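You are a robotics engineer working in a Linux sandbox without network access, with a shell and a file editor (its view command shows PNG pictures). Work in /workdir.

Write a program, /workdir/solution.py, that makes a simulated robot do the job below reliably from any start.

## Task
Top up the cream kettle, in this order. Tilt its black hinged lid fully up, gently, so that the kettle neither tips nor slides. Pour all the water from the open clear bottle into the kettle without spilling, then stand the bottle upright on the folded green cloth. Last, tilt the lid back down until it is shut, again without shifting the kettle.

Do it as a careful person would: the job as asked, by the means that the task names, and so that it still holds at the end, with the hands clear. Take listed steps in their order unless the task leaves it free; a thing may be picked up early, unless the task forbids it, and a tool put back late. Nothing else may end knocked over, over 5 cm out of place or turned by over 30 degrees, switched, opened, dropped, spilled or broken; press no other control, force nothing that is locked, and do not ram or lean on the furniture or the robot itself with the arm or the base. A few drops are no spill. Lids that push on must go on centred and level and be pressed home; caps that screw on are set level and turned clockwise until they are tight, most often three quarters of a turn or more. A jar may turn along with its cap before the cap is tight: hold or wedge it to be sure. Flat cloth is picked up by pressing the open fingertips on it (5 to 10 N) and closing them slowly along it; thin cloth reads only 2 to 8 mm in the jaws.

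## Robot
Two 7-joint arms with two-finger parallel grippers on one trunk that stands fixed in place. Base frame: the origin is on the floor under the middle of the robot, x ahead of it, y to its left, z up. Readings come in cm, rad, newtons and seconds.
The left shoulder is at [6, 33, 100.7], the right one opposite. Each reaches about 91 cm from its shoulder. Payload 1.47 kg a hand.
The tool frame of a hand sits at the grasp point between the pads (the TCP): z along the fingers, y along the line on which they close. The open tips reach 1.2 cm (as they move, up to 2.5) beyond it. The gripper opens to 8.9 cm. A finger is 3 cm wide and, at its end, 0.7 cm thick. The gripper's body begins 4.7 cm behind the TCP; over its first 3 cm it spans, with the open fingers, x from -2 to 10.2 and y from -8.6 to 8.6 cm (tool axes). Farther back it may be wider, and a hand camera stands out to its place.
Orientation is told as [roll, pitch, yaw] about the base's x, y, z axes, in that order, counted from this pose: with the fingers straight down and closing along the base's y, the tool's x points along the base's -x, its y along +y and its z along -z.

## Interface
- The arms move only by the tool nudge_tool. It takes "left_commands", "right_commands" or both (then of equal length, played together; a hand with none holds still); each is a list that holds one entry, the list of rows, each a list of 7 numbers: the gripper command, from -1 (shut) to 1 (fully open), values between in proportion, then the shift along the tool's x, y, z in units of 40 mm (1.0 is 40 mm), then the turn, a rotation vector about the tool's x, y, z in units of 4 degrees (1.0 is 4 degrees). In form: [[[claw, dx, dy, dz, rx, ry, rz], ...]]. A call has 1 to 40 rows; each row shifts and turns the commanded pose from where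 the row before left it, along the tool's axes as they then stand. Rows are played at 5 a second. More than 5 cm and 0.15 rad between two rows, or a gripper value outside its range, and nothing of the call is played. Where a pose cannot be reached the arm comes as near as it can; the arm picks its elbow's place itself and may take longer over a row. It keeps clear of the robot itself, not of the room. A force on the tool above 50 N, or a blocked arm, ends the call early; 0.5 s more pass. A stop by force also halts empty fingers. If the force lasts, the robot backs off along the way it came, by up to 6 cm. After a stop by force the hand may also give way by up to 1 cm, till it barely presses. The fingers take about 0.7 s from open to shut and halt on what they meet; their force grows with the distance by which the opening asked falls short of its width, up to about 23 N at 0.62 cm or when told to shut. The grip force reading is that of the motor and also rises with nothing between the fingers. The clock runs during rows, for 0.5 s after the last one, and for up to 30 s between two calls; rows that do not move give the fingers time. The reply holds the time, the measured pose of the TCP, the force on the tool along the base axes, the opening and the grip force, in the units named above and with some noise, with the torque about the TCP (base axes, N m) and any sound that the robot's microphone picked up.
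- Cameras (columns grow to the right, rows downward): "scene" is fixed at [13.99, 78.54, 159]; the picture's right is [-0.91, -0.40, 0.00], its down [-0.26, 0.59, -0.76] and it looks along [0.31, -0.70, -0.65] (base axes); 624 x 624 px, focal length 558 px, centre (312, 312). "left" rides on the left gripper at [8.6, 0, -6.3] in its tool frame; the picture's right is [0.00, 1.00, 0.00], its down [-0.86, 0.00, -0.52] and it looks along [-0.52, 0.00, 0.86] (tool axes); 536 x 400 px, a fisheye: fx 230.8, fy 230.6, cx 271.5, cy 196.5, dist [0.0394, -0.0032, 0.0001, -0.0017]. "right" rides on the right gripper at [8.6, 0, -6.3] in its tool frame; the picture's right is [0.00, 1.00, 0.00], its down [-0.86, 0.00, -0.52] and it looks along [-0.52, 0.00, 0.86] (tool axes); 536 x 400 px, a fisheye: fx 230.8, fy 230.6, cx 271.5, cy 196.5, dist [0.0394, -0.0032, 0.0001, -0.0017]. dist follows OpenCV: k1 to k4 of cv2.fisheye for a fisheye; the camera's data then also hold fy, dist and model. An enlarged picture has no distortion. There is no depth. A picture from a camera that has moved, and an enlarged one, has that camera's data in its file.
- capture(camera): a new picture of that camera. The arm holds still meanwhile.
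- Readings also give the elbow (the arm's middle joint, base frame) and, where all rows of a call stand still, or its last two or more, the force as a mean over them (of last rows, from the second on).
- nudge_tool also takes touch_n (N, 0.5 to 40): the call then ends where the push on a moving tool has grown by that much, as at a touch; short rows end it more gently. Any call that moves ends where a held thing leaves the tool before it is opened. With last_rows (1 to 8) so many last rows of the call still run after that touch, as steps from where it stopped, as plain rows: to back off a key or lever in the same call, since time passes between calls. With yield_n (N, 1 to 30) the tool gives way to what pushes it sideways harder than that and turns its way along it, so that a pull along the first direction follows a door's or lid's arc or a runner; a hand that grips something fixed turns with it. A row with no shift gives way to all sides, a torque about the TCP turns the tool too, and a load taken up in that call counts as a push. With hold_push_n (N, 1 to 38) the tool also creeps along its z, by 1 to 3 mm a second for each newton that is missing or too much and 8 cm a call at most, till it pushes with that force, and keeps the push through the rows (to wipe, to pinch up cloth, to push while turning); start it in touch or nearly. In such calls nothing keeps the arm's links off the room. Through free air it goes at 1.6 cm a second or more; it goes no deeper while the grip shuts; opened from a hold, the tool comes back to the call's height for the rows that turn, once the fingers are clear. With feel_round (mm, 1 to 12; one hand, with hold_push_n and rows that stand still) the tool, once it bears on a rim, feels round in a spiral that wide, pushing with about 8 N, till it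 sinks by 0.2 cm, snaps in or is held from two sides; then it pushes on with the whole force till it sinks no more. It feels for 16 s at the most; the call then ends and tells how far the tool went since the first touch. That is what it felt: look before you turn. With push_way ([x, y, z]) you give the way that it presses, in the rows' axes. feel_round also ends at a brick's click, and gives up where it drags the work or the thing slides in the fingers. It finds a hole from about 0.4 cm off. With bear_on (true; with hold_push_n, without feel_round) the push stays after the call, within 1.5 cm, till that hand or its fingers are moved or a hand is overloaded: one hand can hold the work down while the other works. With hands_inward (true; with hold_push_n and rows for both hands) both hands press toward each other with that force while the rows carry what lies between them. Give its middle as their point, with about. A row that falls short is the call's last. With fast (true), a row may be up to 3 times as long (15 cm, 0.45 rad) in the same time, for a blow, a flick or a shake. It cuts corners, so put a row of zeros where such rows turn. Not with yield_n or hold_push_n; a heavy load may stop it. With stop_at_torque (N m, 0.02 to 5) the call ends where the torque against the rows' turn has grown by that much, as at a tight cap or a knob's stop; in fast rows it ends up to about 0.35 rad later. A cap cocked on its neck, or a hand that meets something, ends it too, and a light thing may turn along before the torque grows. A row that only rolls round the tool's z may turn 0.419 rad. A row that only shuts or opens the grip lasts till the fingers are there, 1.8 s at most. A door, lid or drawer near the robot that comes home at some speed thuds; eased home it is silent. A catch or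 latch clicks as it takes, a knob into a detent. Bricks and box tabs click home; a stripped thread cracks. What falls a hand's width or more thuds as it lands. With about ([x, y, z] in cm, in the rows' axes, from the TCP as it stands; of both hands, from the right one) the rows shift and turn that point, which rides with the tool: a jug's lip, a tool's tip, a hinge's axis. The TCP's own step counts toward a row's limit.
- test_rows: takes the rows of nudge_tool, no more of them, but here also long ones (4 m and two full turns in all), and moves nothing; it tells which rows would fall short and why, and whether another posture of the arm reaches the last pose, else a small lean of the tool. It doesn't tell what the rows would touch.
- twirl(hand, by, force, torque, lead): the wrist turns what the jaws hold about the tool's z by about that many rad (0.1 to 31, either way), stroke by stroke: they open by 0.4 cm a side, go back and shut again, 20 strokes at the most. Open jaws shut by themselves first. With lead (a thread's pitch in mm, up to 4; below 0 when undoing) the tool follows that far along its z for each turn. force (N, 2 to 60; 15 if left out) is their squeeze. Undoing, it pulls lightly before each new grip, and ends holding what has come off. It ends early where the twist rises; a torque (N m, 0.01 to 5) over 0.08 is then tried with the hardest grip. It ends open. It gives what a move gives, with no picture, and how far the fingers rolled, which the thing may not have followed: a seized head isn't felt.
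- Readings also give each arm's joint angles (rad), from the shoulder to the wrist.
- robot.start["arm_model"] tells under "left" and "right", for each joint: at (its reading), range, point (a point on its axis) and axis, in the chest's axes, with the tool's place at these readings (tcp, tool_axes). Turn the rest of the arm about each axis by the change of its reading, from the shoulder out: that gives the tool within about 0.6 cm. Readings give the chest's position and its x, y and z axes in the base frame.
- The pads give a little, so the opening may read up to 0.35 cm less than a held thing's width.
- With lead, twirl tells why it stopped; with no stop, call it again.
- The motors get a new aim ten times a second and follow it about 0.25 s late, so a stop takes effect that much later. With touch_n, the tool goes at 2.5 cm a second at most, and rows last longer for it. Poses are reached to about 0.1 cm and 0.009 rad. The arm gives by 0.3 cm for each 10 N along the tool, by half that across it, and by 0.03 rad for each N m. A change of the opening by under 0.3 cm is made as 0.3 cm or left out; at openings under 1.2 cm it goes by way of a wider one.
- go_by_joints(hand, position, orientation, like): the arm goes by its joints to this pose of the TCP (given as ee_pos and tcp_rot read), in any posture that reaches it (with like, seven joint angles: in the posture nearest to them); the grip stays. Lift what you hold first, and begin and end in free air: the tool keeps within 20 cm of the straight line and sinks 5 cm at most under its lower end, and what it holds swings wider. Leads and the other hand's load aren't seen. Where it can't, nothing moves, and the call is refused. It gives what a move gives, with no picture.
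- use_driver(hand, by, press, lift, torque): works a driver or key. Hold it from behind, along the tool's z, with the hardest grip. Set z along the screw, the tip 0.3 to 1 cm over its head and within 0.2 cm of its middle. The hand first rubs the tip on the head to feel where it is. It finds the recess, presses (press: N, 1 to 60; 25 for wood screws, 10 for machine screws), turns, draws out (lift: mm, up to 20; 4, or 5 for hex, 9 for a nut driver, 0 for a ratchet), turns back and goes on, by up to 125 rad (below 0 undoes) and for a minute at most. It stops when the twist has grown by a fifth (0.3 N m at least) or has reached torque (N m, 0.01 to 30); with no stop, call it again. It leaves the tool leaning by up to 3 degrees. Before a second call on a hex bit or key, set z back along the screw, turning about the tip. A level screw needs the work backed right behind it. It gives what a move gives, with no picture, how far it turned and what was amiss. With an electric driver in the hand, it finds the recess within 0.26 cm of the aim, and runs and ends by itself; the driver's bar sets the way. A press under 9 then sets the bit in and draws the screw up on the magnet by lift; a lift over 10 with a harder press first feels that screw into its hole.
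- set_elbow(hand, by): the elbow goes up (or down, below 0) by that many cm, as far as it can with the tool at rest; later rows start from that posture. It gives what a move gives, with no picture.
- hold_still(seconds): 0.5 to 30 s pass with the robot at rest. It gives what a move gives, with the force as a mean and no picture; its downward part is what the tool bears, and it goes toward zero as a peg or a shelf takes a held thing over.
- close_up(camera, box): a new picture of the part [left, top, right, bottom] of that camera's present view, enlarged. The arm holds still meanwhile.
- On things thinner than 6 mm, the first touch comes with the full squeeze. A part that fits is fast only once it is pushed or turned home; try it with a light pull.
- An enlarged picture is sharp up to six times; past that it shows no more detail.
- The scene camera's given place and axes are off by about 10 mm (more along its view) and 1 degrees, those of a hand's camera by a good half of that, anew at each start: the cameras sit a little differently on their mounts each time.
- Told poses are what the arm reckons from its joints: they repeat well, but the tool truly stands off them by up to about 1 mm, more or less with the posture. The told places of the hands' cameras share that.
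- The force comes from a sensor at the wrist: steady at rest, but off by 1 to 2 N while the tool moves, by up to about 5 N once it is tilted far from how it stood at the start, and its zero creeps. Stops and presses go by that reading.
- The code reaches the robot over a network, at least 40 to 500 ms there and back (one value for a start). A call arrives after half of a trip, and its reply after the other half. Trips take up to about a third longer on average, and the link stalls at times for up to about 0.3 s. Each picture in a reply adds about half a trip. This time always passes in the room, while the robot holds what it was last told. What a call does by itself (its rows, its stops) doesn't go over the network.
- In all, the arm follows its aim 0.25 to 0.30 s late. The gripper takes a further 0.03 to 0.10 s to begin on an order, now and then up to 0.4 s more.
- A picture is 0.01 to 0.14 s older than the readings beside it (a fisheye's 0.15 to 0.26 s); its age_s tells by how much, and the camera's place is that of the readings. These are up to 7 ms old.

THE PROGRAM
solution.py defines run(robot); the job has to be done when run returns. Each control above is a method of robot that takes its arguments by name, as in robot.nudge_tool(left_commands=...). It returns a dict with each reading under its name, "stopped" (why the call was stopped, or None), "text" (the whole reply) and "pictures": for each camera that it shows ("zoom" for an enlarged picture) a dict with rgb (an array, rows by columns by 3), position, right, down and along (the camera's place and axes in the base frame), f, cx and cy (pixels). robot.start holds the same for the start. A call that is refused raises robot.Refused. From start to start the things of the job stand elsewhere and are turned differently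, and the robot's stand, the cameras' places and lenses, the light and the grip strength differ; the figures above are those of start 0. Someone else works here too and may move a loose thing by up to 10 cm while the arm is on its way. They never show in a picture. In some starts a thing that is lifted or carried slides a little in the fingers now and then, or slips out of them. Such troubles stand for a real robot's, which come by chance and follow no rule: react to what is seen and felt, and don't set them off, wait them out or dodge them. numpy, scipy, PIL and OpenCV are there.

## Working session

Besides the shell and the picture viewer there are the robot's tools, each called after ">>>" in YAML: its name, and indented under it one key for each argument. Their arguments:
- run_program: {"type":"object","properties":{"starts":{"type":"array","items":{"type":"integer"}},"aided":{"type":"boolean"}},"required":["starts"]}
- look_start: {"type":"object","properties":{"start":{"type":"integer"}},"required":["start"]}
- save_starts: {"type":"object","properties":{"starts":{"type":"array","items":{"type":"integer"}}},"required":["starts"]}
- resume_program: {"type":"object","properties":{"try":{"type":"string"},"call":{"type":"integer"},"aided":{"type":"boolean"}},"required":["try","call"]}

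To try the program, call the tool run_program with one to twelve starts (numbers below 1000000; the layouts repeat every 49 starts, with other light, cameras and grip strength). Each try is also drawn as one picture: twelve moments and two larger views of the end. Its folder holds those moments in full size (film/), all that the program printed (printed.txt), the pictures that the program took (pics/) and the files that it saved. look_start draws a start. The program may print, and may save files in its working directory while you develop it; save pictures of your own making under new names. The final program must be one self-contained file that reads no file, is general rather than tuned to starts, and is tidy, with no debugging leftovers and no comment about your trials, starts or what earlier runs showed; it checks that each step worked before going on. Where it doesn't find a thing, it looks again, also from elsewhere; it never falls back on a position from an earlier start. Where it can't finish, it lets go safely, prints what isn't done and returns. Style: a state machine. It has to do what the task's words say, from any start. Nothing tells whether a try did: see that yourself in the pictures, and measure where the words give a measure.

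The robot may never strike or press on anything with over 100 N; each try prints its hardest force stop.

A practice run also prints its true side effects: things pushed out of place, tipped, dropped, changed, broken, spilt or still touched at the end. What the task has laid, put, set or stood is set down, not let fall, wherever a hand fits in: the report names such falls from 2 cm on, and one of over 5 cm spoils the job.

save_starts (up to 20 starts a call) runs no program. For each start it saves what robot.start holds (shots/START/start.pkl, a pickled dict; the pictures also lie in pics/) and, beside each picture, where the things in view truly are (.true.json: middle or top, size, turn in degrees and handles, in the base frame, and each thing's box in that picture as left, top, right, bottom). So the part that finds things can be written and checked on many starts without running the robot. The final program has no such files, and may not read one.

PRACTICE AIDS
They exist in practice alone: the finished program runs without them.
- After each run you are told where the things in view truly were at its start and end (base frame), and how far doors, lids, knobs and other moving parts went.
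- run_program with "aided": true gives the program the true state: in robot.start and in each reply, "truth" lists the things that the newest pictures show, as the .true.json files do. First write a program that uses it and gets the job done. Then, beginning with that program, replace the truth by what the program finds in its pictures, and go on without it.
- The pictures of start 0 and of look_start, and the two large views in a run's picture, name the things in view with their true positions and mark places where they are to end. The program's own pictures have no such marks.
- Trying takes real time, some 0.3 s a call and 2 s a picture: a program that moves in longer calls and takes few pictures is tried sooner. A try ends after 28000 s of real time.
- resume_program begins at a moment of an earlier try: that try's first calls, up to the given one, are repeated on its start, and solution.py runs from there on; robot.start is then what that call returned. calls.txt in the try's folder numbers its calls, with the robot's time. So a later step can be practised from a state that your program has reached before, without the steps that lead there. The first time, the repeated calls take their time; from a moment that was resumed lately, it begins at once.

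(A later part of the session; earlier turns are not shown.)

```bash
cd /workdir; cat parts/b_plans.py parts/c_body.py
```

```text
# ------------------------------------------------------------------------------------------------
# Planning: a way is a dict of the free choices in a move, with the postures that belong to them
# ------------------------------------------------------------------------------------------------

class Ways:
    """Many ways to do one thing, rehearsed side by side; each is scored by its tightest moment."""

    def __init__(self, arm, values):
        self.arm, self.values = arm, values

    def __getitem__(self, name):
        return self.values[name]

    def __setitem__(self, name, value):
        self.values[name] = value

    def keep(self, which):
        self.values = {name: value[which] for name, value in self.values.items()}

    def begin(self, goals):
        self["q"], miss = self.arm.solve(self["first"], goals, 14)
        self["first"], self["score"] = self["q"], np.ones(len(miss))
        self.keep(np.all([miss < 0.1, *(norm(self["q"] - posture) > 0.5 for posture in self.arm.dead_ends)], 0))

    def follow(self, goals, scene, opening, **situation):
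        """Goes through the goals, each a stack with one pose for each way, and drops the hopeless ways."""
        for goal in goals if len(self["q"]) else []:
            before = self.arm.tool_pose(self["q"])
            stride = norm(place_of(goal) - place_of(before)) / 25 + norm(turn_vector(rot_of(inverse(before) @ goal)))
            q, miss = self.arm.solve(self["q"], goal, 4)
            haste = np.abs(q - self["q"]).max(-1) / (stride + 0.03)
            self["q"] = q
            self["score"] = np.minimum.reduce([self["score"], 1.2 - 10 * miss, (5.0 - haste) / 2.5,
                                               0.3 + 3.5 * self.arm.agility(q),
                                               slack(self.arm, q, scene, opening, **situation)])
        self.keep(self["score"] > -1.5)


def search(arm, spans, rehearse, rng, count, rounds, near=None):
    """Breeds ways whose values lie within spans and gives the best, or None.

    rehearse(ways) begins and follows them and gives the liking for each; near is a posture to stay close to."""
    ways = Ways(arm, {name: rng.uniform(*span, count) for name, span in spans.items()})
    ways["first"] = arm.seeds(count, rng)
    if near is not None:
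        ways["first"][::2] = near + rng.normal(0, 0.3, ways["first"][::2].shape)
    for age in range(rounds):
        if age:
            ways.keep(np.repeat(np.arange(len(ways["q"])), 8))
            change = 0.1 * 0.75 ** age * (np.arange(len(ways["q"])) % 8 > 0)
            for name, (low, high) in spans.items():
                ways[name] = np.clip(ways[name] + rng.normal(0, change * min(high - low, 2.5)), low, high)
            ways["first"] = ways["first"] + rng.normal(0, 2.5, ways["first"].shape) * change[:, None]
        liking = rehearse(ways)
        strain = norm(ways["first"][:, 2:] - NATURAL[2:]) if near is None else 2 * norm(ways["first"] - near)
        ways["merit"] = ways["score"] + liking - 0.05 * strain
        ways.keep(np.argsort(-ways["merit"] - 10 * (ways["score"] >= 0))[:30])
        if not len(ways["q"]):
            return None
    return dict({name: value[0] for name, value in ways.values.items()}, hand=arm.hand) if ways["score"][0] >= 0 else None


def best_of(ways, enough=0.75):
    """The first way that is comfortable enough, else the best of them all, else None."""
    best = None
    for way in filter(None, ways):
        if way["score"] >= enough and (best is None or way["merit"] > best["merit"]):
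            return way
        best = max(way, best or way, key=lambda w: w["merit"])
    return best


def hovering(arm, tool, draw=0.15):
    """The pose above this one at which the hand is up in the airway, drawn toward the shoulder by a share of its rise."""
    balls = hand_balls(JAW_SPAN)
    low = (carried(tool[..., None, :, :], balls[:, :3])[..., 2] - balls[:, 3]).min(-1)
    rise = np.maximum(AIRWAY + 2.5 - low, 1.0)
    outward = heading(bearing(place_of(tool) - arm.shoulder))
    return shifted(tool, rise[..., None] * (UP - np.asarray(draw)[..., None] * outward))


def plan_posture(arm, goal, scene, rng, near=None):
    """A way whose first posture has the empty hand at goal, up in the airway."""
    def rehearse(ways):
        ways.begin(goal)
        ways.follow([goal], scene, JAW_SPAN, floor=AIRWAY)
        return 0.0

    return search(arm, {}, rehearse, rng, 150, 2, near)


def righted(tool, held):
    """The tool's nearest pose at which the held bottle is upright."""
    axis = (tool @ held)[..., :3, 2]
    return pose(turn(unit(np.cross(axis, UP)), np.arccos(np.clip(axis[..., 2], -1, 1))) @ rot_of(tool), place_of(tool))


def plan_route(arm, start, goal, scene, rng, held=None):
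    """Postures that lead through the airway from start to goal, with an upright bottle kept so; or None."""
    def ease_of(q):
        return slack(arm, q, scene, JAW_SPAN, held=held, floor=AIRWAY if held is None else AIRWAY - 6.0)

    ends = [min(0.0, ease_of(q)) - 0.1 for q in (start, goal)]
    allowed = np.interp(np.arange(1, 25), [0, 5, 19, 24], [ends[0], 0.0, 0.0, ends[1]])[:, None]
    farthest = max(60.0, *(place_of(arm.tool_pose(q))[0] + 3.0 for q in (start, goal)))
    steps = np.linspace(0, 1, 9)[1:, None, None]
    for count, spread in ((1, 0.0), (60, 0.15), (150, 0.3), (300, 0.6), (400, 1.0)):
        stray = (rng.normal([0, -0.6, 0, 0, 0, 0, 0], 1, (count, 7)) + rng.normal(0, 0.5, (2, count, 7))) * spread
        vias = np.clip(start + (goal - start) * np.array([1 / 3, 2 / 3])[:, None, None] + stray, arm.low, arm.high)
        stops = [np.tile(start, (count, 1)), *vias, np.tile(goal, (count, 1))]
        path = np.concatenate([a + (b - a) * steps for a, b in zip(stops, stops[1:])])
        miss = np.zeros(path.shape[:2])
        if held is not None and (arm.tool_pose(start) @ held)[2, 2] > 0.5:
            path[:-1], miss[:-1] = arm.solve(path[:-1], righted(arm.tool_pose(path[:-1]), held), 6)
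        hops = norm(np.diff(path, axis=0, prepend=stops[0][None]))
        ease = (ease_of(path) - allowed).min(0)
        usable = (ease >= 0) & (miss.max(0) < 1) & (hops.max(0) < 0.5)
        usable &= place_of(arm.tool_pose(path))[..., 0].max(0) <= farthest
        if usable.any():
            return path[:, np.argmax(np.where(usable, np.minimum(ease, 0.5) - 0.2 * hops.sum(0), -np.inf))]
    return None


# ------------------------------------------------------------------------------------------------
# Planning the lid's swing
# ------------------------------------------------------------------------------------------------

KNOB_JAWS = 5.0
KNOB_APPROACH = 6.0


def knob_pose(kettle, angle, way, back=0.0):
    """The tool's pose when the pads pinch the knob with their corners, which keeps them clear of the lid.

    The way's spin turns the line of the pads away from the hinge's direction and its lean tilts the fingers
    about that line. Its slip is how far the knob turns between the pads while the lid swings."""
    lean = way["lean"] + way["slip"] * angle / LID_OPEN
    rot = turn(UP, way["spin"]) @ TOOL_DOWN @ turn([0.0, 1.0, 0.0], lean)
    corner = np.clip(2 * way["lean"] + way["slip"], -0.6, 0.6)
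    knob_in_tool = np.multiply.outer(corner, [-1.0, 0.0, 0.0]) + [0.0, 0.0, 1.65 + back]
    return kettle @ lid_swing(angle) @ pose(rot, KNOB - rotated(rot, knob_in_tool))


def plan_lid(arm, scene, rng, slip):
    """A way to carry the knob between the shut and the open lid, with so much slip at the most."""
    def rehearse(ways):
        def at(angle, back=0.0):
            return knob_pose(scene.kettle, angle, ways, back)

        def leave(angle, name):
            ways["on knob"] = ways["q"]
            ways.follow([at(angle, KNOB_APPROACH / 2)], scene, KNOB_JAWS, lid=angle, at_knob=True)
            off = at(angle, KNOB_APPROACH)
            ways.follow([off] + between(off, hovering(arm, off), 2), scene, KNOB_JAWS, lid=angle)
            ways[name], ways["q"] = ways["q"], ways["on knob"]

        ways.begin(at(LID_OPEN))
        ways.keep((ways["lean"] > -1.2) & (ways["lean"] + ways["slip"] > -1.2) & (ways["lean"] + ways["slip"] < 1.66))
        ways.follow([at(LID_OPEN)], scene, KNOB_JAWS, lid=LID_OPEN, at_knob=True)
        leave(LID_OPEN, "open")
        for angle in np.linspace(LID_OPEN, 0, 8)[1:]:
            ways.follow([at(angle)], scene, 2 * KNOB_RADIUS, lid=angle, at_knob=True)
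        leave(0.0, "shut")
        return -0.3 * np.abs(ways["slip"]) - 0.15 * np.abs(ways["lean"] - 0.4) - 0.05 * np.abs(np.sin(ways["spin"]))

    return search(arm, {"spin": (-3.5, 3.5), "lean": (-1.2, 1.45), "slip": (-slip, slip)}, rehearse, rng, 2000, 4)


# ------------------------------------------------------------------------------------------------
# Planning with the bottle
# ------------------------------------------------------------------------------------------------

GRIP_JAWS = 6.4
BOTTLE_APPROACH = 9.0
CARRYING_HEIGHT = BENCH + 28.0
# How far the fingers point down (degrees) and how high up they take the bottle, the most liked first.
GRIPS = ((15.0, 9.3), (20.0, 7.5), (5.0, 8.5), (3.0, 7.3), (10.0, 6.5), (25.0, 6.0))
FULL_TILT = np.radians(120.0)
# Tilt in degrees; how far the lip stands short of the kettle's axis; how high it stands over the hinge.
POUR_CURVE = np.array([(0, 11.0, 29.5), (20, 6.5, 22.0), (35, 4.0, 17.0), (45, 3.0, 13.5), (60, 2.5, 9.0), (75, 2.2, 6.0),
                       (90, 1.8, 4.2), (110, 1.2, 3.6), (130, 0.6, 3.6)])


def bottle_grip(pitch, height, short=0.6):
    """The tool's pose in the bottle's frame: fingers along x, pitched down and short of the axis, the camera on top."""
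    level = np.array([[0.0, 0.0, 1.0], [0.0, -1.0, 0.0], [1.0, 0.0, 0.0]])
    return pose(turn([0.0, 1.0, 0.0], np.radians(pitch)) @ level, [-short, 0.0, height])


def upright(foot, way, back=0.0):
    """The frame of a bottle that stands at foot, or so far back from it toward the hand."""
    return pose(turn(UP, way["facing"]), foot - back * heading(way["facing"]))


def aloft(foot, way):
    return upright(np.append(foot[:2], CARRYING_HEIGHT), way)


def pouring(kettle, way, tilt):
    """The bottle's frame at this tilt, with its lip on the curve that leads over the kettle's opening.

    The way's veer is the angle between the fingers and the tilt; a wary way keeps the lip farther from the lid."""
    short, high = (np.interp(np.degrees(tilt), POUR_CURVE[:, 0], POUR_CURVE[:, i]) for i in (1, 2))
    toward, wary = heading(way["facing"] + way["veer"]), np.asarray(way["wary"])[..., None]
    tip = turn(np.cross(UP, toward), tilt)
    lip = place_of(kettle) - (short + wary) * toward + (high + 3.0 * wary) * UP - (0.5 + wary) * kettle[:3, 0]
    return pose(tip @ turn(UP, way["facing"]), lip - rotated(tip, BOTTLE_HEIGHT * UP + MOUTH_RADIUS * toward))


def facings(arm, place, spread):
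    middle = bearing(place - arm.shoulder)
    return middle - spread, middle + spread


def plan_stand(arm, foot, grip, scene, rng, near=None):
    """A way to stand the held bottle on foot and leave it there; backward, it is a way to take it."""
    def rehearse(ways):
        ways.begin(aloft(foot, ways) @ grip)
        frames = [aloft(foot, ways)] + between(aloft(foot, ways), upright(foot, ways), 4)
        ways.follow([frame @ grip for frame in frames], replace(scene, bottle=None), GRIP_JAWS, held=inverse(grip))
        ways.follow([upright(foot, ways, back) @ grip for back in (0.0, 4.5)], replace(scene, bottle=None), JAW_SPAN)
        off = upright(foot, ways, BOTTLE_APPROACH) @ grip
        ways.follow([off] + between(off, hovering(arm, off), 4), replace(scene, bottle=foot), JAW_SPAN)
        ways["hover"] = ways["q"]
        return -0.15 * ways["facing"] ** 2

    return search(arm, {"facing": facings(arm, foot, 1.5)}, rehearse, rng, 400, 3, near)


def plan_pour(arm, grip, scene, rng, veers=(-2.0, 2.0), near=None):
    """A way to empty the held bottle into the open kettle."""
    scene = replace(scene, bottle=None)

    def rehearse(ways):
        ways.begin(pouring(scene.kettle, ways, FULL_TILT) @ grip)
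        for tilt in np.linspace(FULL_TILT, 0, 11):
            ways.follow([pouring(scene.kettle, ways, tilt) @ grip], scene, GRIP_JAWS, held=inverse(grip))
        ways["ready"] = ways["q"]
        return -0.15 * np.abs(np.abs(ways["veer"]) - np.pi / 2) - 0.15 * ways["wary"]

    spans = {"facing": facings(arm, place_of(scene.kettle), 2.0), "veer": veers, "wary": (0.0, 1.0)}
    way = search(arm, spans, rehearse, rng, 1200, 5, near)
    return way and dict(way, kettle=scene.kettle, grip=grip)


def plan_take_and_pour(arm, grip, veers, scene, rng):
    """A way to take the bottle that leads on to a way to pour; its "pour" is that one."""
    pour = plan_pour(arm, grip, scene, rng, veers)
    take = pour and plan_stand(arm, scene.bottle, grip, scene, rng, near=pour["ready"])
    if not take or plan_route(arm, take["first"], pour["ready"], replace(scene, bottle=None), rng, inverse(grip)) is None:
        return None
    score = min(take["score"], pour["score"])
    return dict(take, grip=grip, pour=pour, score=score, merit=pour["merit"] - pour["score"] + score)


def plan_shift(arm, grip, scene, rng):
    """A way to take the bottle that leads on to standing it on the cloth."""
    stand = plan_stand(arm, scene.cloth, grip, scene, rng)
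    take = stand and plan_stand(arm, scene.bottle, grip, scene, rng, near=stand["first"])
    if not take or plan_route(arm, take["first"], stand["first"], replace(scene, bottle=None), rng, inverse(grip)) is None:
        return None
    return dict(take, grip=grip, score=min(take["score"], stand["score"]), merit=min(take["merit"], stand["merit"]))


# ------------------------------------------------------------------------------------------------
# Planning with a bottle that has slipped out of the fingers and lies on the bench
# ------------------------------------------------------------------------------------------------

# Grips from which it can be stood up, and grips that reach farther but only serve to fetch it nearer.
PICKING_GRIPS = ((15.0, 9.3, 1.0), (0.0, 9.3, 1.0), (25.0, 7.0, 1.0), (-10.0, 11.0, 1.0), (40.0, 11.5, 1.0))
FETCHING_GRIPS = ((-20.0, 6.5, 1.2), (-35.0, 5.0, 1.2), (-45.0, 4.0, 1.2), (-5.0, 5.0, 1.4))


def lying(ring, yaw):
    """The pose of a bottle that lies with its ring there and its mouth pointing that way."""
    along = heading(yaw)
    down = np.broadcast_to(-UP, along.shape)
    return pose(np.stack([down, np.cross(along, down), along], -1), ring - RING_HEIGHT * along)


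def leaning(berth, way, back=0.0):
    """The frame of a lying bottle, turned about its axis by the way's lean; or so far back from there toward the hand."""
    return berth @ pose(turn(UP, way["lean"]), -back * heading(way["lean"]))


def plan_lay(arm, berth, grip, scene, rng):
    """A way to lay the held bottle in the pose berth and leave it there; backward, it is a way to pick it up."""
    def rehearse(ways):
        ways.begin(leaning(berth, ways) @ grip)
        ways.follow([leaning(berth, ways) @ grip], scene, JAW_SPAN, floor=BENCH - 0.2)
        off = leaning(berth, ways, BOTTLE_APPROACH) @ grip
        ways.follow([off] + between(off, hovering(arm, off, ways["draw"]), 4), scene, JAW_SPAN, held=inverse(grip))
        ways["hover"] = ways["q"]
        return -0.5 * np.abs(ways["lean"]) - 0.2 * ways["draw"]

    way = search(arm, {"lean": (-0.7, 0.7), "draw": (0.0, 0.9)}, rehearse, rng, 400, 3)
    return way and dict(way, berth=berth, grip=grip)


def plan_pick(arm, grip, foot, scene, rng):
    """A way to pick the fallen bottle up that leads on to standing it on foot."""
    pick = plan_lay(arm, scene.fallen, grip, scene, rng)
    stand = pick and plan_stand(arm, foot, grip, scene, rng, near=pick["hover"])
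    if not stand or plan_route(arm, pick["hover"], stand["first"], scene, rng, inverse(grip)) is None:
        return None
    return dict(pick, score=min(pick["score"], stand["score"]))


# ------------------------------------------------------------------------------------------------
# Moving and feeling
# ------------------------------------------------------------------------------------------------

class Trouble(Exception):
    """A step has not gone as it should."""


def other(hand):
    return HANDS[1 - HANDS.index(hand)]


def paced(start, goals, stride, swing):
    """Evenly timed poses from start through the goals, with a soft start and a soft end."""
    corners = [start, *goals]
    efforts = [max(norm(place_of(b) - place_of(a)) / stride, norm(turn_vector(rot_of(inverse(a) @ b))) / swing, 1e-6)
               for a, b in zip(corners, corners[1:])]
    marks = np.concatenate([[0.0], np.cumsum(efforts)])
    count = int(np.ceil(marks[-1])) + (3 if marks[-1] > 1 else 0)
    speeds = np.minimum(np.minimum(np.arange(1, count + 1), np.arange(count, 0, -1)), 4.0)
    out = []
    for at in np.interp(np.cumsum(speeds) / speeds.sum() * marks[-1], marks, np.arange(len(marks))):
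        leg = min(int(at), len(goals) - 1)
        out.append(blend(corners[leg], corners[leg + 1], at - leg))
    return out


class Body:
    """The two arms, moved by poses instead of rows."""

    def __init__(self, robot):
        self.robot = robot
        self.readings = dict(robot.start)
        self.arms = {hand: Arm(hand, robot.start) for hand in HANDS}
        self.claws = dict.fromkeys(HANDS, 1.0)

    def read(self, hand, name):
        return np.array(self.readings[f"{hand}_{name}"], float)

    def joints(self, hand):
        return self.read(hand, "joint angles")

    def opening(self, hand):
        return float(self.read(hand, "opening"))

    def tool(self, hand):
        return pose(Rotation.from_euler("xyz", self.read(hand, "tcp_rot")).as_matrix() @ TOOL_DOWN,
                    self.read(hand, "ee_pos"))

    def balls(self, hand):
        limb, palm, _ = self.arms[hand].balls(self.joints(hand), self.opening(hand))
        return np.concatenate([limb[0], palm[0]]), np.concatenate([limb[1], palm[1]])

    def note(self, reply):
        """Keeps the reply's readings; tells whether the call ran to its end."""
        self.readings.update(reply)
        return not reply["stopped"]

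    def rest(self, seconds):
        self.note(self.robot.hold_still(seconds=seconds))

    def force(self, hand, seconds=1.5):
        """The mean force on the resting tool."""
        self.rest(seconds)
        return self.read(hand, "mean force")

    def commands(self, hand, start, poses):
        """The rows that lead from start through the poses."""
        steps = [inverse(a) @ b for a, b in zip([start, *poses], poses)]
        rows = [np.append(place_of(step), np.degrees(turn_vector(rot_of(step)))) / 4.0 for step in steps]
        return {f"{hand}_commands": [[[self.claws[hand], *row.tolist()] for row in rows]]}

    def confirm(self, way, poses):
        """Has the robot confirm that it can go through the way's poses from where it stands."""
        hand = way["hand"]
        if "fall short" in self.robot.test_rows(**self.commands(hand, self.tool(hand), poses))["text"]:
            self.arms[hand].dead_ends.append(way["first"])
            raise Trouble(f"the {hand} arm would not get all the way")

    def play(self, hand, start, poses, **options):
        """Plays one row for each pose; tells whether nothing stopped them. A call that breaks off is taken up again."""
        breaks = 0
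        while poses:
            batch = poses[:ROWS_IN_A_CALL]
            try:
                if not self.note(self.robot.nudge_tool(**self.commands(hand, start, batch), **options)):
                    return False
                start, poses = batch[-1], poses[len(batch):]
            except self.robot.Refused as refusal:
                breaks += 1
                self.rest(1.0)
                if breaks > 2:
                    raise Trouble(f"the {hand} hand's move was refused: {refusal}") from refusal
                start = self.tool(hand)
                poses = poses[int(np.argmin([distance(start, p) for p in batch])):]
        return True

    def glide(self, hand, goals, stride=2.5, swing=0.09, within=1.0, **options):
        """Goes through the goals on straight lines, so many cm and rad in a row."""
        start = self.tool(hand)
        if not self.play(hand, start, paced(start, goals, stride, swing), **options):
            raise Trouble(f"the {hand} hand was stopped: {self.readings['stopped']}")
        if distance(self.tool(hand), goals[-1]) > within:
            raise Trouble(f"the {hand} hand fell short of its aim")

    def jaws(self, hand, opening, rows=1):
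        """Sets the jaws, in so many rows; gives the opening they come to."""
        claws = np.linspace(self.claws[hand], 2 * opening / JAW_SPAN - 1, rows + 1)[1:].tolist()
        self.claws[hand] = claws[-1]
        self.note(self.robot.nudge_tool(**{f"{hand}_commands": [[[claw] + [0.0] * 6 for claw in claws + claws[-1:]]]}))
        return self.opening(hand)

    def hop(self, hand, q):
        """Goes by the joints to a posture; tells whether the robot took the order."""
        tool = self.arms[hand].tool_pose(q)
        angles = Rotation.from_matrix(rot_of(tool) @ TOOL_DOWN).as_euler("xyz")
        try:
            reply = self.robot.go_by_joints(hand=hand, position=place_of(tool).tolist(), orientation=angles.tolist(),
                                            like=q.tolist())
        except self.robot.Refused:
            self.rest(0.5)
            return False
        if not self.note(reply):
            raise Trouble(f"the {hand} arm was stopped: {reply['stopped']}")
        if np.abs(self.joints(hand) - q).max() > 0.9:
            self.arms[hand].shunned.append(q)
            raise Trouble(f"the {hand} arm has taken another posture than it was to")
        return True

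    def follow_route(self, hand, route):
        """Goes along the postures in hops so short that the robot has no other way to choose."""
        at, stride = -1, 0.45
        while at < len(route) - 1:
            ahead = at + 1
            while ahead + 1 < len(route) and np.abs(route[ahead + 1] - self.joints(hand)).max() < stride:
                ahead += 1
            if self.hop(hand, route[ahead]):
                at = ahead
            elif ahead > at + 1:
                stride /= 2
            else:
                self.glide(hand, [self.arms[hand].tool_pose(route[ahead])])
                at = ahead


GIVE = 0.014


class ForceZero:
    """The force sensor's zero, which shifts as the tool tilts: a weight that isn't there, and an offset in the tool."""

    def __init__(self, body, hand):
        self.body, self.hand, self.samples = body, hand, []

    def terms(self):
        return np.hstack([np.eye(3), rot_of(self.body.tool(self.hand))])

    def sample(self):
        """Notes the force on the free tool."""
        self.samples.append((self.body.force(self.hand), self.terms()))

    def push(self):
        """The force that something put on the tool at the end of the last call."""
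        forces, terms = (np.concatenate(part) for part in zip(*self.samples))
        zero = np.linalg.solve(terms.T @ terms + np.diag([0.3, 0.3, 0.003, 0.01, 0.01, 0.003]), terms.T @ forces)
        return self.body.read(self.hand, "contact_force") - self.terms() @ zero
```

```bash
cd /workdir; cat parts/d_views.py parts/e_mounts.py parts/f_kettle.py
```

```text
# ------------------------------------------------------------------------------------------------
# Pictures
# ------------------------------------------------------------------------------------------------

CAMERAS = ("left", "right", "scene")
FISHEYE_REACH = 1.1


def level_grid(near, far, step, height):
    """Points at one height over the whole width of the bench."""
    return np.stack(np.broadcast_arrays(np.arange(near, far, step)[:, None], np.arange(-70.0, 70.0, step), height), -1)


def best_places(scores, grid, count, apart):
    """The grid's points with the highest scores, no two of them near each other."""
    places, scores = [], scores.copy()
    for _ in range(count):
        places.append(grid[np.unravel_index(scores.argmax(), scores.shape)])
        scores[norm(grid - places[-1]) < apart] = -np.inf
    return places


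def camera_pose(picture):
    axes = np.column_stack([picture["right"], picture["down"], picture["along"]])
    return pose(Rotation.from_matrix(axes).as_matrix(), picture["position"])


@dataclass
class View:
    """One picture with its camera. The camera sits on a carrier; its mount's error is a pose in the carrier's frame."""
    camera: str
    picture: dict
    carrier: np.ndarray
    arms: tuple
    error: np.ndarray = field(default_factory=pose)

    @property
    def pose(self):
        return self.carrier @ self.error @ inverse(self.carrier) @ camera_pose(self.picture)

    @property
    def eye(self):
        return place_of(self.pose)

    @cached_property
    def smooth(self):
        return cv2.GaussianBlur(self.picture["rgb"].astype(np.float32), (0, 0), 0.8)

    def project(self, points):
        p, lens = carried(inverse(self.pose), points), self.picture
        radius = np.maximum(norm(p[..., :2]), 1e-9)
        angle = np.arctan2(radius, p[..., 2])
        if "dist" in lens:
            bent = np.minimum(angle, 1.5) * np.polyval([*lens["dist"][::-1], 1.0], np.minimum(angle, 1.5) ** 2)
        else:
            bent = np.tan(np.minimum(angle, 1.5))
        return p[..., :2] * (bent / radius)[..., None] * [lens["f"], lens.get("fy", lens["f"])] + [lens["cx"], lens["cy"]]

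    def sample(self, image, points):
        """The values of an image of this view at the points, and which of the points it covers."""
        spots, (height, width) = self.project(points), image.shape[:2]
        covered = np.all((spots > 1) & (spots < [width - 2, height - 2]), -1)
        if "dist" in self.picture:
            covered &= norm(spots - [self.picture["cx"], self.picture["cy"]]) < FISHEYE_REACH * self.picture["f"]
        grid = np.clip(spots, -9, 2000).astype(np.float32).reshape(-1, spots.shape[-2], 2)
        values = cv2.remap(image, grid, None, cv2.INTER_LINEAR, borderMode=cv2.BORDER_REPLICATE)
        return values.reshape(covered.shape + image.shape[2:]), covered

    def hidden(self, points):
        """Which of the points lie behind the robot's arms."""
        middles, sights = self.arms[0] - self.eye, points - self.eye
        along = unit(sights) @ middles.T
        near = (along > 2.0) & (along < norm(sights)[..., None])
        return (near & (np.sum(middles ** 2, -1) - along ** 2 < self.arms[1] ** 2)).any(-1)


class Cameras:
    """Takes pictures and knows how each camera truly sits on its mount."""

    def __init__(self, body):
        self.body = body
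        self.lenses = body.robot.start["pictures"]
        self.errors = dict.fromkeys(CAMERAS, pose())
        self.mounts = {camera: inverse(self.carrier(camera)) @ camera_pose(self.lenses[camera]) for camera in CAMERAS}

    def carrier(self, camera):
        return self.body.tool(camera) if camera in HANDS else camera_pose(self.lenses[camera])

    def view(self, camera, picture):
        arms = tuple(np.concatenate(part) for part in zip(*(self.body.balls(hand) for hand in HANDS)))
        return View(camera, picture, self.carrier(camera), arms, self.errors[camera])

    def wide(self, camera):
        return self.view(camera, self.body.robot.capture(camera=camera)["pictures"][camera])

    def close(self, camera, middle, radius):
        """A picture that a ball of this radius fills, or None where the camera doesn't face it."""
        placed, lens = self.carrier(camera) @ self.mounts[camera], self.lenses[camera]
        now = dict(lens, position=place_of(placed), right=placed[:3, 0], down=placed[:3, 1], along=placed[:3, 2])
        spot, size = self.view(camera, now).project(middle), np.array(lens["rgb"].shape[1::-1])
        if np.any(spot < 0) or np.any(spot > size):
            return None
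        half = max(lens["f"] * np.arctan2(radius, norm(middle - place_of(placed))), size[0] / 12)
        if half > 150:
            return self.wide(camera)
        spot = np.clip(spot, half, size - half)
        box = [int(edge) for edge in (*(spot - half), *(spot + half))]
        return self.view(camera, self.body.robot.close_up(camera=camera, box=box)["pictures"]["zoom"])

    def all_close(self, middle, radius):
        return [view for view in (self.close(camera, middle, radius) for camera in CAMERAS) if view]

    def aimed(self, hand, eye, target, roll=0.0):
        """The tool's pose at which its camera looks from eye at target."""
        along = unit(target - eye)
        right = unit(np.cross(along, UP + [0.3, 0.0, 0.0]))
        return pose(np.column_stack([right, np.cross(along, right), along]) @ turn(UP, roll), eye) @ inverse(self.mounts[hand])


# ------------------------------------------------------------------------------------------------
# How the cameras sit on their mounts: the stains on the bench must lie alike in all pictures
# ------------------------------------------------------------------------------------------------

MAP_STEP = 0.25
BENCH_MAP = level_grid(42.0, 112.0, MAP_STEP, BENCH)
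PATCH = 36
# The usual error of a mount: its shift in cm, then its turn in rad.
MOUNT_DOUBT = np.repeat([[0.45, 0.008], [0.45, 0.008], [1.0, 0.015]], 3, axis=1)


def bench_grain(view):
    """The bench's grain as seen from straight above; not a number off the picture and on white things lying there."""
    colours, covered = view.sample(view.picture["rgb"].astype(np.float32), BENCH_MAP)
    light = np.log(colours.mean(-1) + 10)
    fine, coarse = (cv2.GaussianBlur(light, (0, 0), width) for width in (1.0, 5.0))
    green = cv2.GaussianBlur(np.log((colours[..., 1] + 5) / (colours[..., 0] + 5)), (0, 0), 5.0)
    if covered.any():
        covered &= (coarse < np.median(coarse[covered]) + 0.33) | (green > np.median(green[covered]) - 0.02)
    return np.where(covered, np.tanh((fine - coarse) / 0.08), np.nan).astype(np.float32)


def peak(values):
    """Where between its neighbours the middle one of three values peaks."""
    return 0.5 * (values[0] - values[2]) / min(values[0] - 2 * values[1] + values[2], -1e-9)


def matches(grain_a, grain_b, reach):
    """Places on the bench as the first picture has them, and as the second has them."""
    found = []
    for i, j in product(*(range(reach, size - PATCH - reach, 24) for size in grain_a.shape)):
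        patch = grain_a[i:i + PATCH, j:j + PATCH]
        window = grain_b[i - reach:i + PATCH + reach, j - reach:j + PATCH + reach]
        if np.isnan(patch.sum() + window.sum()):
            continue
        likeness = cv2.matchTemplate(window, patch, cv2.TM_CCOEFF_NORMED)
        a, b = np.unravel_index(likeness.argmax(), likeness.shape)
        if likeness[a, b] > 0.6 and 0 < min(a, b) and max(a, b) < 2 * reach:
            shift = [a - reach + peak(likeness[a - 1:a + 2, b]), b - reach + peak(likeness[a, b - 1:b + 2]), 0.0]
            place = BENCH_MAP[i + PATCH // 2, j + PATCH // 2]
            found.append((place, place + MAP_STEP * np.array(shift)))
    return np.reshape(found, (-1, 2, 3))


def mount_errors(views):
    """The error of each camera's mount, and how many places on the bench then agree in its pictures."""
    def errors_of(x):
        parts = x.reshape(3, 6) * MOUNT_DOUBT
        return {camera: pose(turn_by(part[3:]), part[:3]) for camera, part in zip(CAMERAS, parts)}

    def placed(x):
        errors = errors_of(x)
        return [replace(view, error=errors[view.camera]) for view in views]

    def misfits(x):
        poses = np.array([view.pose for view in placed(x)])[pairs]
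        sights = rotated(rot_of(poses), rays)
        ranges = (BENCH - poses[..., 2, 3]) / sights[..., 2]
        places = place_of(poses) + ranges[..., None] * sights
        return (places[:, 0] - places[:, 1])[:, :2] / (0.0008 * norm(ranges / sights[..., 2]))[:, None]

    x = np.zeros(18)
    for reach, scales in ((18, (8.0, 3.0, 1.5)), (6, (1.5, 1.0)), (3, (1.0,))):
        now = placed(x)
        grains, poses = [bench_grain(view) for view in now], np.array([view.pose for view in now])
        found = {pair: matches(grains[pair[0]], grains[pair[1]], reach) for pair in combinations(range(len(views)), 2)}
        pairs = np.repeat(list(found), [len(places) for places in found.values()], axis=0)
        rays = unit(carried(inverse(poses[pairs]), np.concatenate(list(found.values()))))
        for scale in scales:
            x = least_squares(lambda x: np.append(misfits(x), x), x, loss="cauchy", f_scale=scale, max_nfev=12).x
    agreeing = Counter(views[i].camera for i in pairs[norm(misfits(x)) < 2.0].ravel())
    return errors_of(x), agreeing


# ------------------------------------------------------------------------------------------------
# Finding the kettle: first by its light body and dark top, then by fitting its outline to the edges
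# ------------------------------------------------------------------------------------------------

# In the kettle's frame. The body: height and radius. The lid: height, radius and chord. The handle's middle line: x and z.
BODY_SHAPE = np.array([(-18.32, 7.85), (-17.0, 7.83), (-15.0, 7.64), (-12.0, 7.31), (-8.0, 6.86), (-4.0, 6.38), (-0.6, 5.95)])
LID_SHAPE = np.array([(-0.72, 5.3, -3.75), (-0.06, 5.92, -4.15), (0.08, 5.92, -4.15), (0.37, 5.3, -3.9), (0.73, 3.0, -3.0),
                      (0.86, 0.5, -0.5)])
HANDLE_LINE = np.array([(7.3, -2.1), (8.6, -2.0), (9.96, -2.0), (11.17, -2.58), (12.02, -3.68), (12.24, -5.2), (12.39, -8.0),
                        (12.55, -11.0), (12.61, -13.4), (12.03, -14.6), (10.96, -15.43), (9.76, -15.8), (8.7, -16.1)])
HANDLE_RADIUS = 1.11
BODY, BAND, HANDLE, LID = range(4)
CIRCLE = heading(np.linspace(0, 2 * np.pi, 72, endpoint=False))


def threaded(line, step):
    """Evenly spaced points along a line, and the line's direction at them."""
    marks = np.append(0.0, np.cumsum(norm(np.diff(line, axis=0))))
    at = np.arange(step / 2, marks[-1], step)
    before, points, after = (np.column_stack([np.interp(at + by, marks, axis) for axis in line.T]) for by in (-0.2, 0, 0.2))
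    return points, unit(after - before)


def rim_of(corners, eye):
    """Points round a convex solid as the eye sees it, and their outward directions."""
    ahead = unit(corners.mean(0) - eye)
    across = unit(np.cross(ahead, [0.3, 0.5, 0.8]))
    flat = (corners - eye) @ np.column_stack([across, np.cross(ahead, across)]) / ((corners - eye) @ ahead)[:, None]
    hull = cv2.convexHull((1000 * flat).astype(np.float32), returnPoints=False).ravel()
    points, along = threaded(corners[np.append(hull, hull[0])], 0.45)
    return points, unit(np.cross(along, points - eye))


def kettle_outline(eye, lid):
    """The edges that an eye sees, in the kettle's frame: their points, outward directions and parts."""
    wall, wall_out = rim_of((CIRCLE[:, None] * BODY_SHAPE[:, 1:] + BODY_SHAPE[:, :1] * UP).reshape(-1, 3), eye)
    plain = (wall[:, 2] > -17.0) & (wall[:, 2] < np.where(wall[:, 0] < -3.0, -5.0, -1.2))
    band = CIRCLE * BODY_SHAPE[0, 1] + BODY_SHAPE[0, 0] * UP
    band_out = unit(np.cross(np.cross(UP, CIRCLE), eye - band))
    facing = np.sum(CIRCLE * unit(eye - band), -1) > 0.3
    line = np.insert(HANDLE_LINE, 1, 0.0, axis=1)
    core, along = threaded(line, 0.5)
    side = unit(np.cross(along, core - eye))
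    plate = CIRCLE[:, None] * LID_SHAPE[:, 1:2] + LID_SHAPE[:, :1] * UP
    plate[..., 0] = np.maximum(plate[..., 0], LID_SHAPE[:, 2])
    pieces = [(BODY, wall[plain], wall_out[plain]), (BAND, band[facing], band_out[facing]),
              (HANDLE, core + HANDLE_RADIUS * side, side), (HANDLE, core - HANDLE_RADIUS * side, -side),
              (LID, *rim_of(carried(lid_swing(lid), plate.reshape(-1, 3)), eye))]
    parts = np.concatenate([np.full(len(points), part) for part, points, _ in pieces])
    points, outward = (np.concatenate([piece[i] for piece in pieces]) for i in (1, 2))

    sights = unit(eye - points)
    path = points[:, None] + sights[:, None] * np.arange(0.8, 22.0, 0.8)[:, None]
    in_body = norm(path[..., :2]) < np.interp(path[..., 2], *BODY_SHAPE.T, right=0.0) - 0.15
    at_lid = carried(inverse(lid_swing(lid)), path)
    in_lid = (norm(at_lid[..., :2]) < LID_RADIUS + 0.3) & (np.abs(at_lid[..., 2]) < 0.8) & (parts != LID)[:, None]
    in_handle = (norm(path[:, ::2, None] - core[::2]) < HANDLE_RADIUS + np.where(parts == HANDLE, -0.2, 0.5)[:, None, None]).any(-1)
    over_mouth = norm((points - sights * (points[:, 2:] + 0.4) / sights[:, 2:])[:, :2]) < 5.8
    seen = ~(in_body.any(-1) | in_lid.any(-1) | in_handle.any(-1) | over_mouth & (parts == LID))
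    return points[seen], outward[seen], parts[seen]


class Edges:
    """The edges that a picture shows near the kettle's outline: across each point of it, their offsets and strengths."""

    def __init__(self, view, kettle, lid, reach):
        eye = carried(inverse(kettle), view.eye)
        points, outward, parts = kettle_outline(eye, lid)
        step = 0.03
        blur = int(np.ceil(max(0.08, 1.5 * norm(eye) / view.picture["f"]) / step))
        count = int(reach / step)
        across = np.arange(-count - blur, count + blur + 1) * step
        along = unit(np.cross(outward, points - eye)) * np.array([-0.15, 0.0, 0.15])[:, None, None]
        probes = (points + along)[:, :, None] + outward[:, None] * across[:, None]
        colours, covered = view.sample(view.smooth, carried(kettle, probes))
        seen = covered.all((0, 2)) & ~view.hidden(carried(kettle, points))
        colours = colours.mean(0)
        inner, outer = colours[:, :-2 * blur], colours[:, 2 * blur:]
        rise = (outer - inner).mean(-1)
        change = np.select([(parts == BODY)[:, None], (parts == BAND)[:, None]], [norm(outer - inner) / 1.7, -rise], rise)
        contrast = np.maximum(change, 0) / ((outer + inner).mean(-1) + 30.0)
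        peaks = change == ndimage.maximum_filter1d(change, 2 * blur + 1, axis=1)
        self.offsets = across[blur:-blur]
        self.strengths = (peaks * np.tanh(contrast / 0.09) ** 2)[seen]
        self.points, self.outward, self.parts = points[seen], outward[seen], parts[seen]
        self.doubt = 0.08 + 0.001 * norm(eye)
        hinged = np.cross(self.points - HINGE, self.outward)[:, 1] * (self.parts == LID)
        self.levers = np.column_stack([self.outward, np.cross(self.points, self.outward), hinged])


def fit_kettle(views, kettle, lid, reach, shut=False):
    """Moves the kettle and its lid until the outline lies on edges; also gives the share of each part that does.

    Each view may see all of it shifted a little, as far as its camera's place is in doubt."""
    count, drifts = len(views), np.zeros(3 * len(views))
    for widths in (np.geomspace(reach / 2, 0.25, 8), np.geomspace(0.3, 0.12, 6), np.geomspace(0.12, 0.08, 5)):
        edges = [Edges(view, kettle, lid, 2.5 * widths[0] + 0.4) for view in views]
        strengths, parts = (np.concatenate([getattr(e, name) for e in edges]) for name in ("strengths", "parts"))
        levers = np.vstack([np.hstack([e.levers, np.kron(np.eye(count)[i], e.outward)]) for i, e in enumerate(edges)])
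        # The kettle stands about level, on the bench or with its edge on something thin.
        foot = BENCH + 6.0 * norm(kettle[2, :2]) - carried(kettle, -HINGE_HEIGHT * UP)[2]
        wished = np.concatenate([[0, 0, foot, -kettle[2, 1], kettle[2, 0], 0, 0], np.zeros(3 * count)])
        doubts = np.concatenate([[2, 2, 0.08, 0.007, 0.007, 0.2, 1e-4 if shut else 0.2], np.repeat([e.doubt for e in edges], 3)])
        offsets, change = edges[0].offsets, np.append(np.zeros(7), drifts)
        for width in widths:
            shares = strengths * np.exp(-0.5 * ((offsets - (levers @ change)[:, None]) / width) ** 2)
            found = shares.sum(1)
            weights, aims = found / (found + 0.2) / (0.1 + 2 * width) ** 2, shares @ offsets / (found + 1e-9)
            change = np.linalg.solve(levers.T * weights @ levers + np.diag(doubts ** -2.0),
                                     levers.T @ (weights * aims) + wished / doubts ** 2)
        kettle, lid, drifts = kettle @ pose(turn_by(change[3:6]), change[:3]), lid + change[6], change[7:]
    agreement = [np.sum(found[parts == part] > 0.2) / max(np.sum(parts == part), 15) for part in (BODY, BAND, HANDLE, LID)]
    return kettle, lid, np.array(agreement)


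def kettle_places(views):
    """The places at which the views most agree on an even, light body between a dark top and a dark foot."""
    grid = level_grid(BENCH_FRONT, 96.0, 1.0, BENCH + HINGE_HEIGHT)
    places, front, scores = grid.reshape(-1, 3), np.linspace(-1.1, 1.1, 7), 0.0
    for view in views:
        light, toward = np.log(view.smooth + 10), bearing(view.eye - places)

        def shades(angles, shape):
            around = heading(toward[:, None] + angles)[:, :, None] * shape[:, 1:] + shape[:, :1] * UP
            return view.sample(light, places[:, None] + around.reshape(len(places), -1, 3))

        wall, covered = shades(front, BODY_SHAPE[2:6])
        top, _ = shades(np.arange(8) * np.pi / 4, np.array([(0.0, 2.0), (0.0, 4.5)]))
        foot, _ = shades(front, BODY_SHAPE[:1] - [0.8, 0.0])
        beside, _ = shades([-np.pi / 2, np.pi / 2], BODY_SHAPE[2:6] + [0.0, 1.3])
        cream, black = (np.median(part, 1)[:, None] for part in (wall, top))
        signs = [np.tanh((wall - black)[..., 0] / 0.4), np.tanh((cream - top)[..., 0] / 0.4), np.tanh((cream - foot)[..., 0] / 0.3),
                 np.exp(-(norm(wall - cream) / 0.3) ** 2), np.tanh(norm(beside - cream) / 0.25)]
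        scores += np.prod([np.maximum(sign.mean(1), 0) for sign in signs], 0) * covered.all(1) * ~view.hidden(places - 5 * UP)
    return best_places(scores.reshape(grid.shape[:2]), grid, 3, 6.0)


def darkness(views, kettle, lid, part):
    """How well a dark part stands out where this pose puts its outline."""
    total = 0.0
    for view in views:
        points, outward, parts = kettle_outline(carried(inverse(kettle), view.eye), lid)
        if np.any(parts == part):
            probes = (points + outward * np.array([-0.8, -0.4, 0.7])[:, None, None])[:, parts == part]
            colours, covered = view.sample(view.smooth, carried(kettle, probes))
            light, seen = np.log(colours.mean(-1) + 10), covered.all(0) & ~view.hidden(carried(kettle, probes[1]))
            total += np.sum(seen * (np.tanh((light[2] - light[:2].max(0)) / 0.3) - 0.3))
    return total


def search_kettle(views, place):
    """The kettle's pose, its lid's angle and their agreement with the views, from a rough place."""
    place = place_of(fit_kettle(views, pose(place=place), 0.0, 2.5, shut=True)[0])
    turned = [pose(turn(UP, yaw), place) for yaw in np.radians(np.arange(0, 360, 6))]
    scores = np.array([[darkness(views, kettle, 0.0, HANDLE), darkness(views, kettle, LID_OPEN, LID)] for kettle in turned])
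    fits = []
    for kettle in (turned[i] for i in {scores[:, 0].argmax(), scores.sum(1).argmax()}):
        darkest = max(np.linspace(0, LID_OPEN, 9), key=lambda angle: darkness(views, kettle, angle, LID))
        fits += [fit_kettle(views, *fit_kettle(views, kettle, lid, 1.5)[:2], 0.8) for lid in {0.0, darkest, LID_OPEN}]
    return max(fits, key=lambda fit: fit[2].sum())
```

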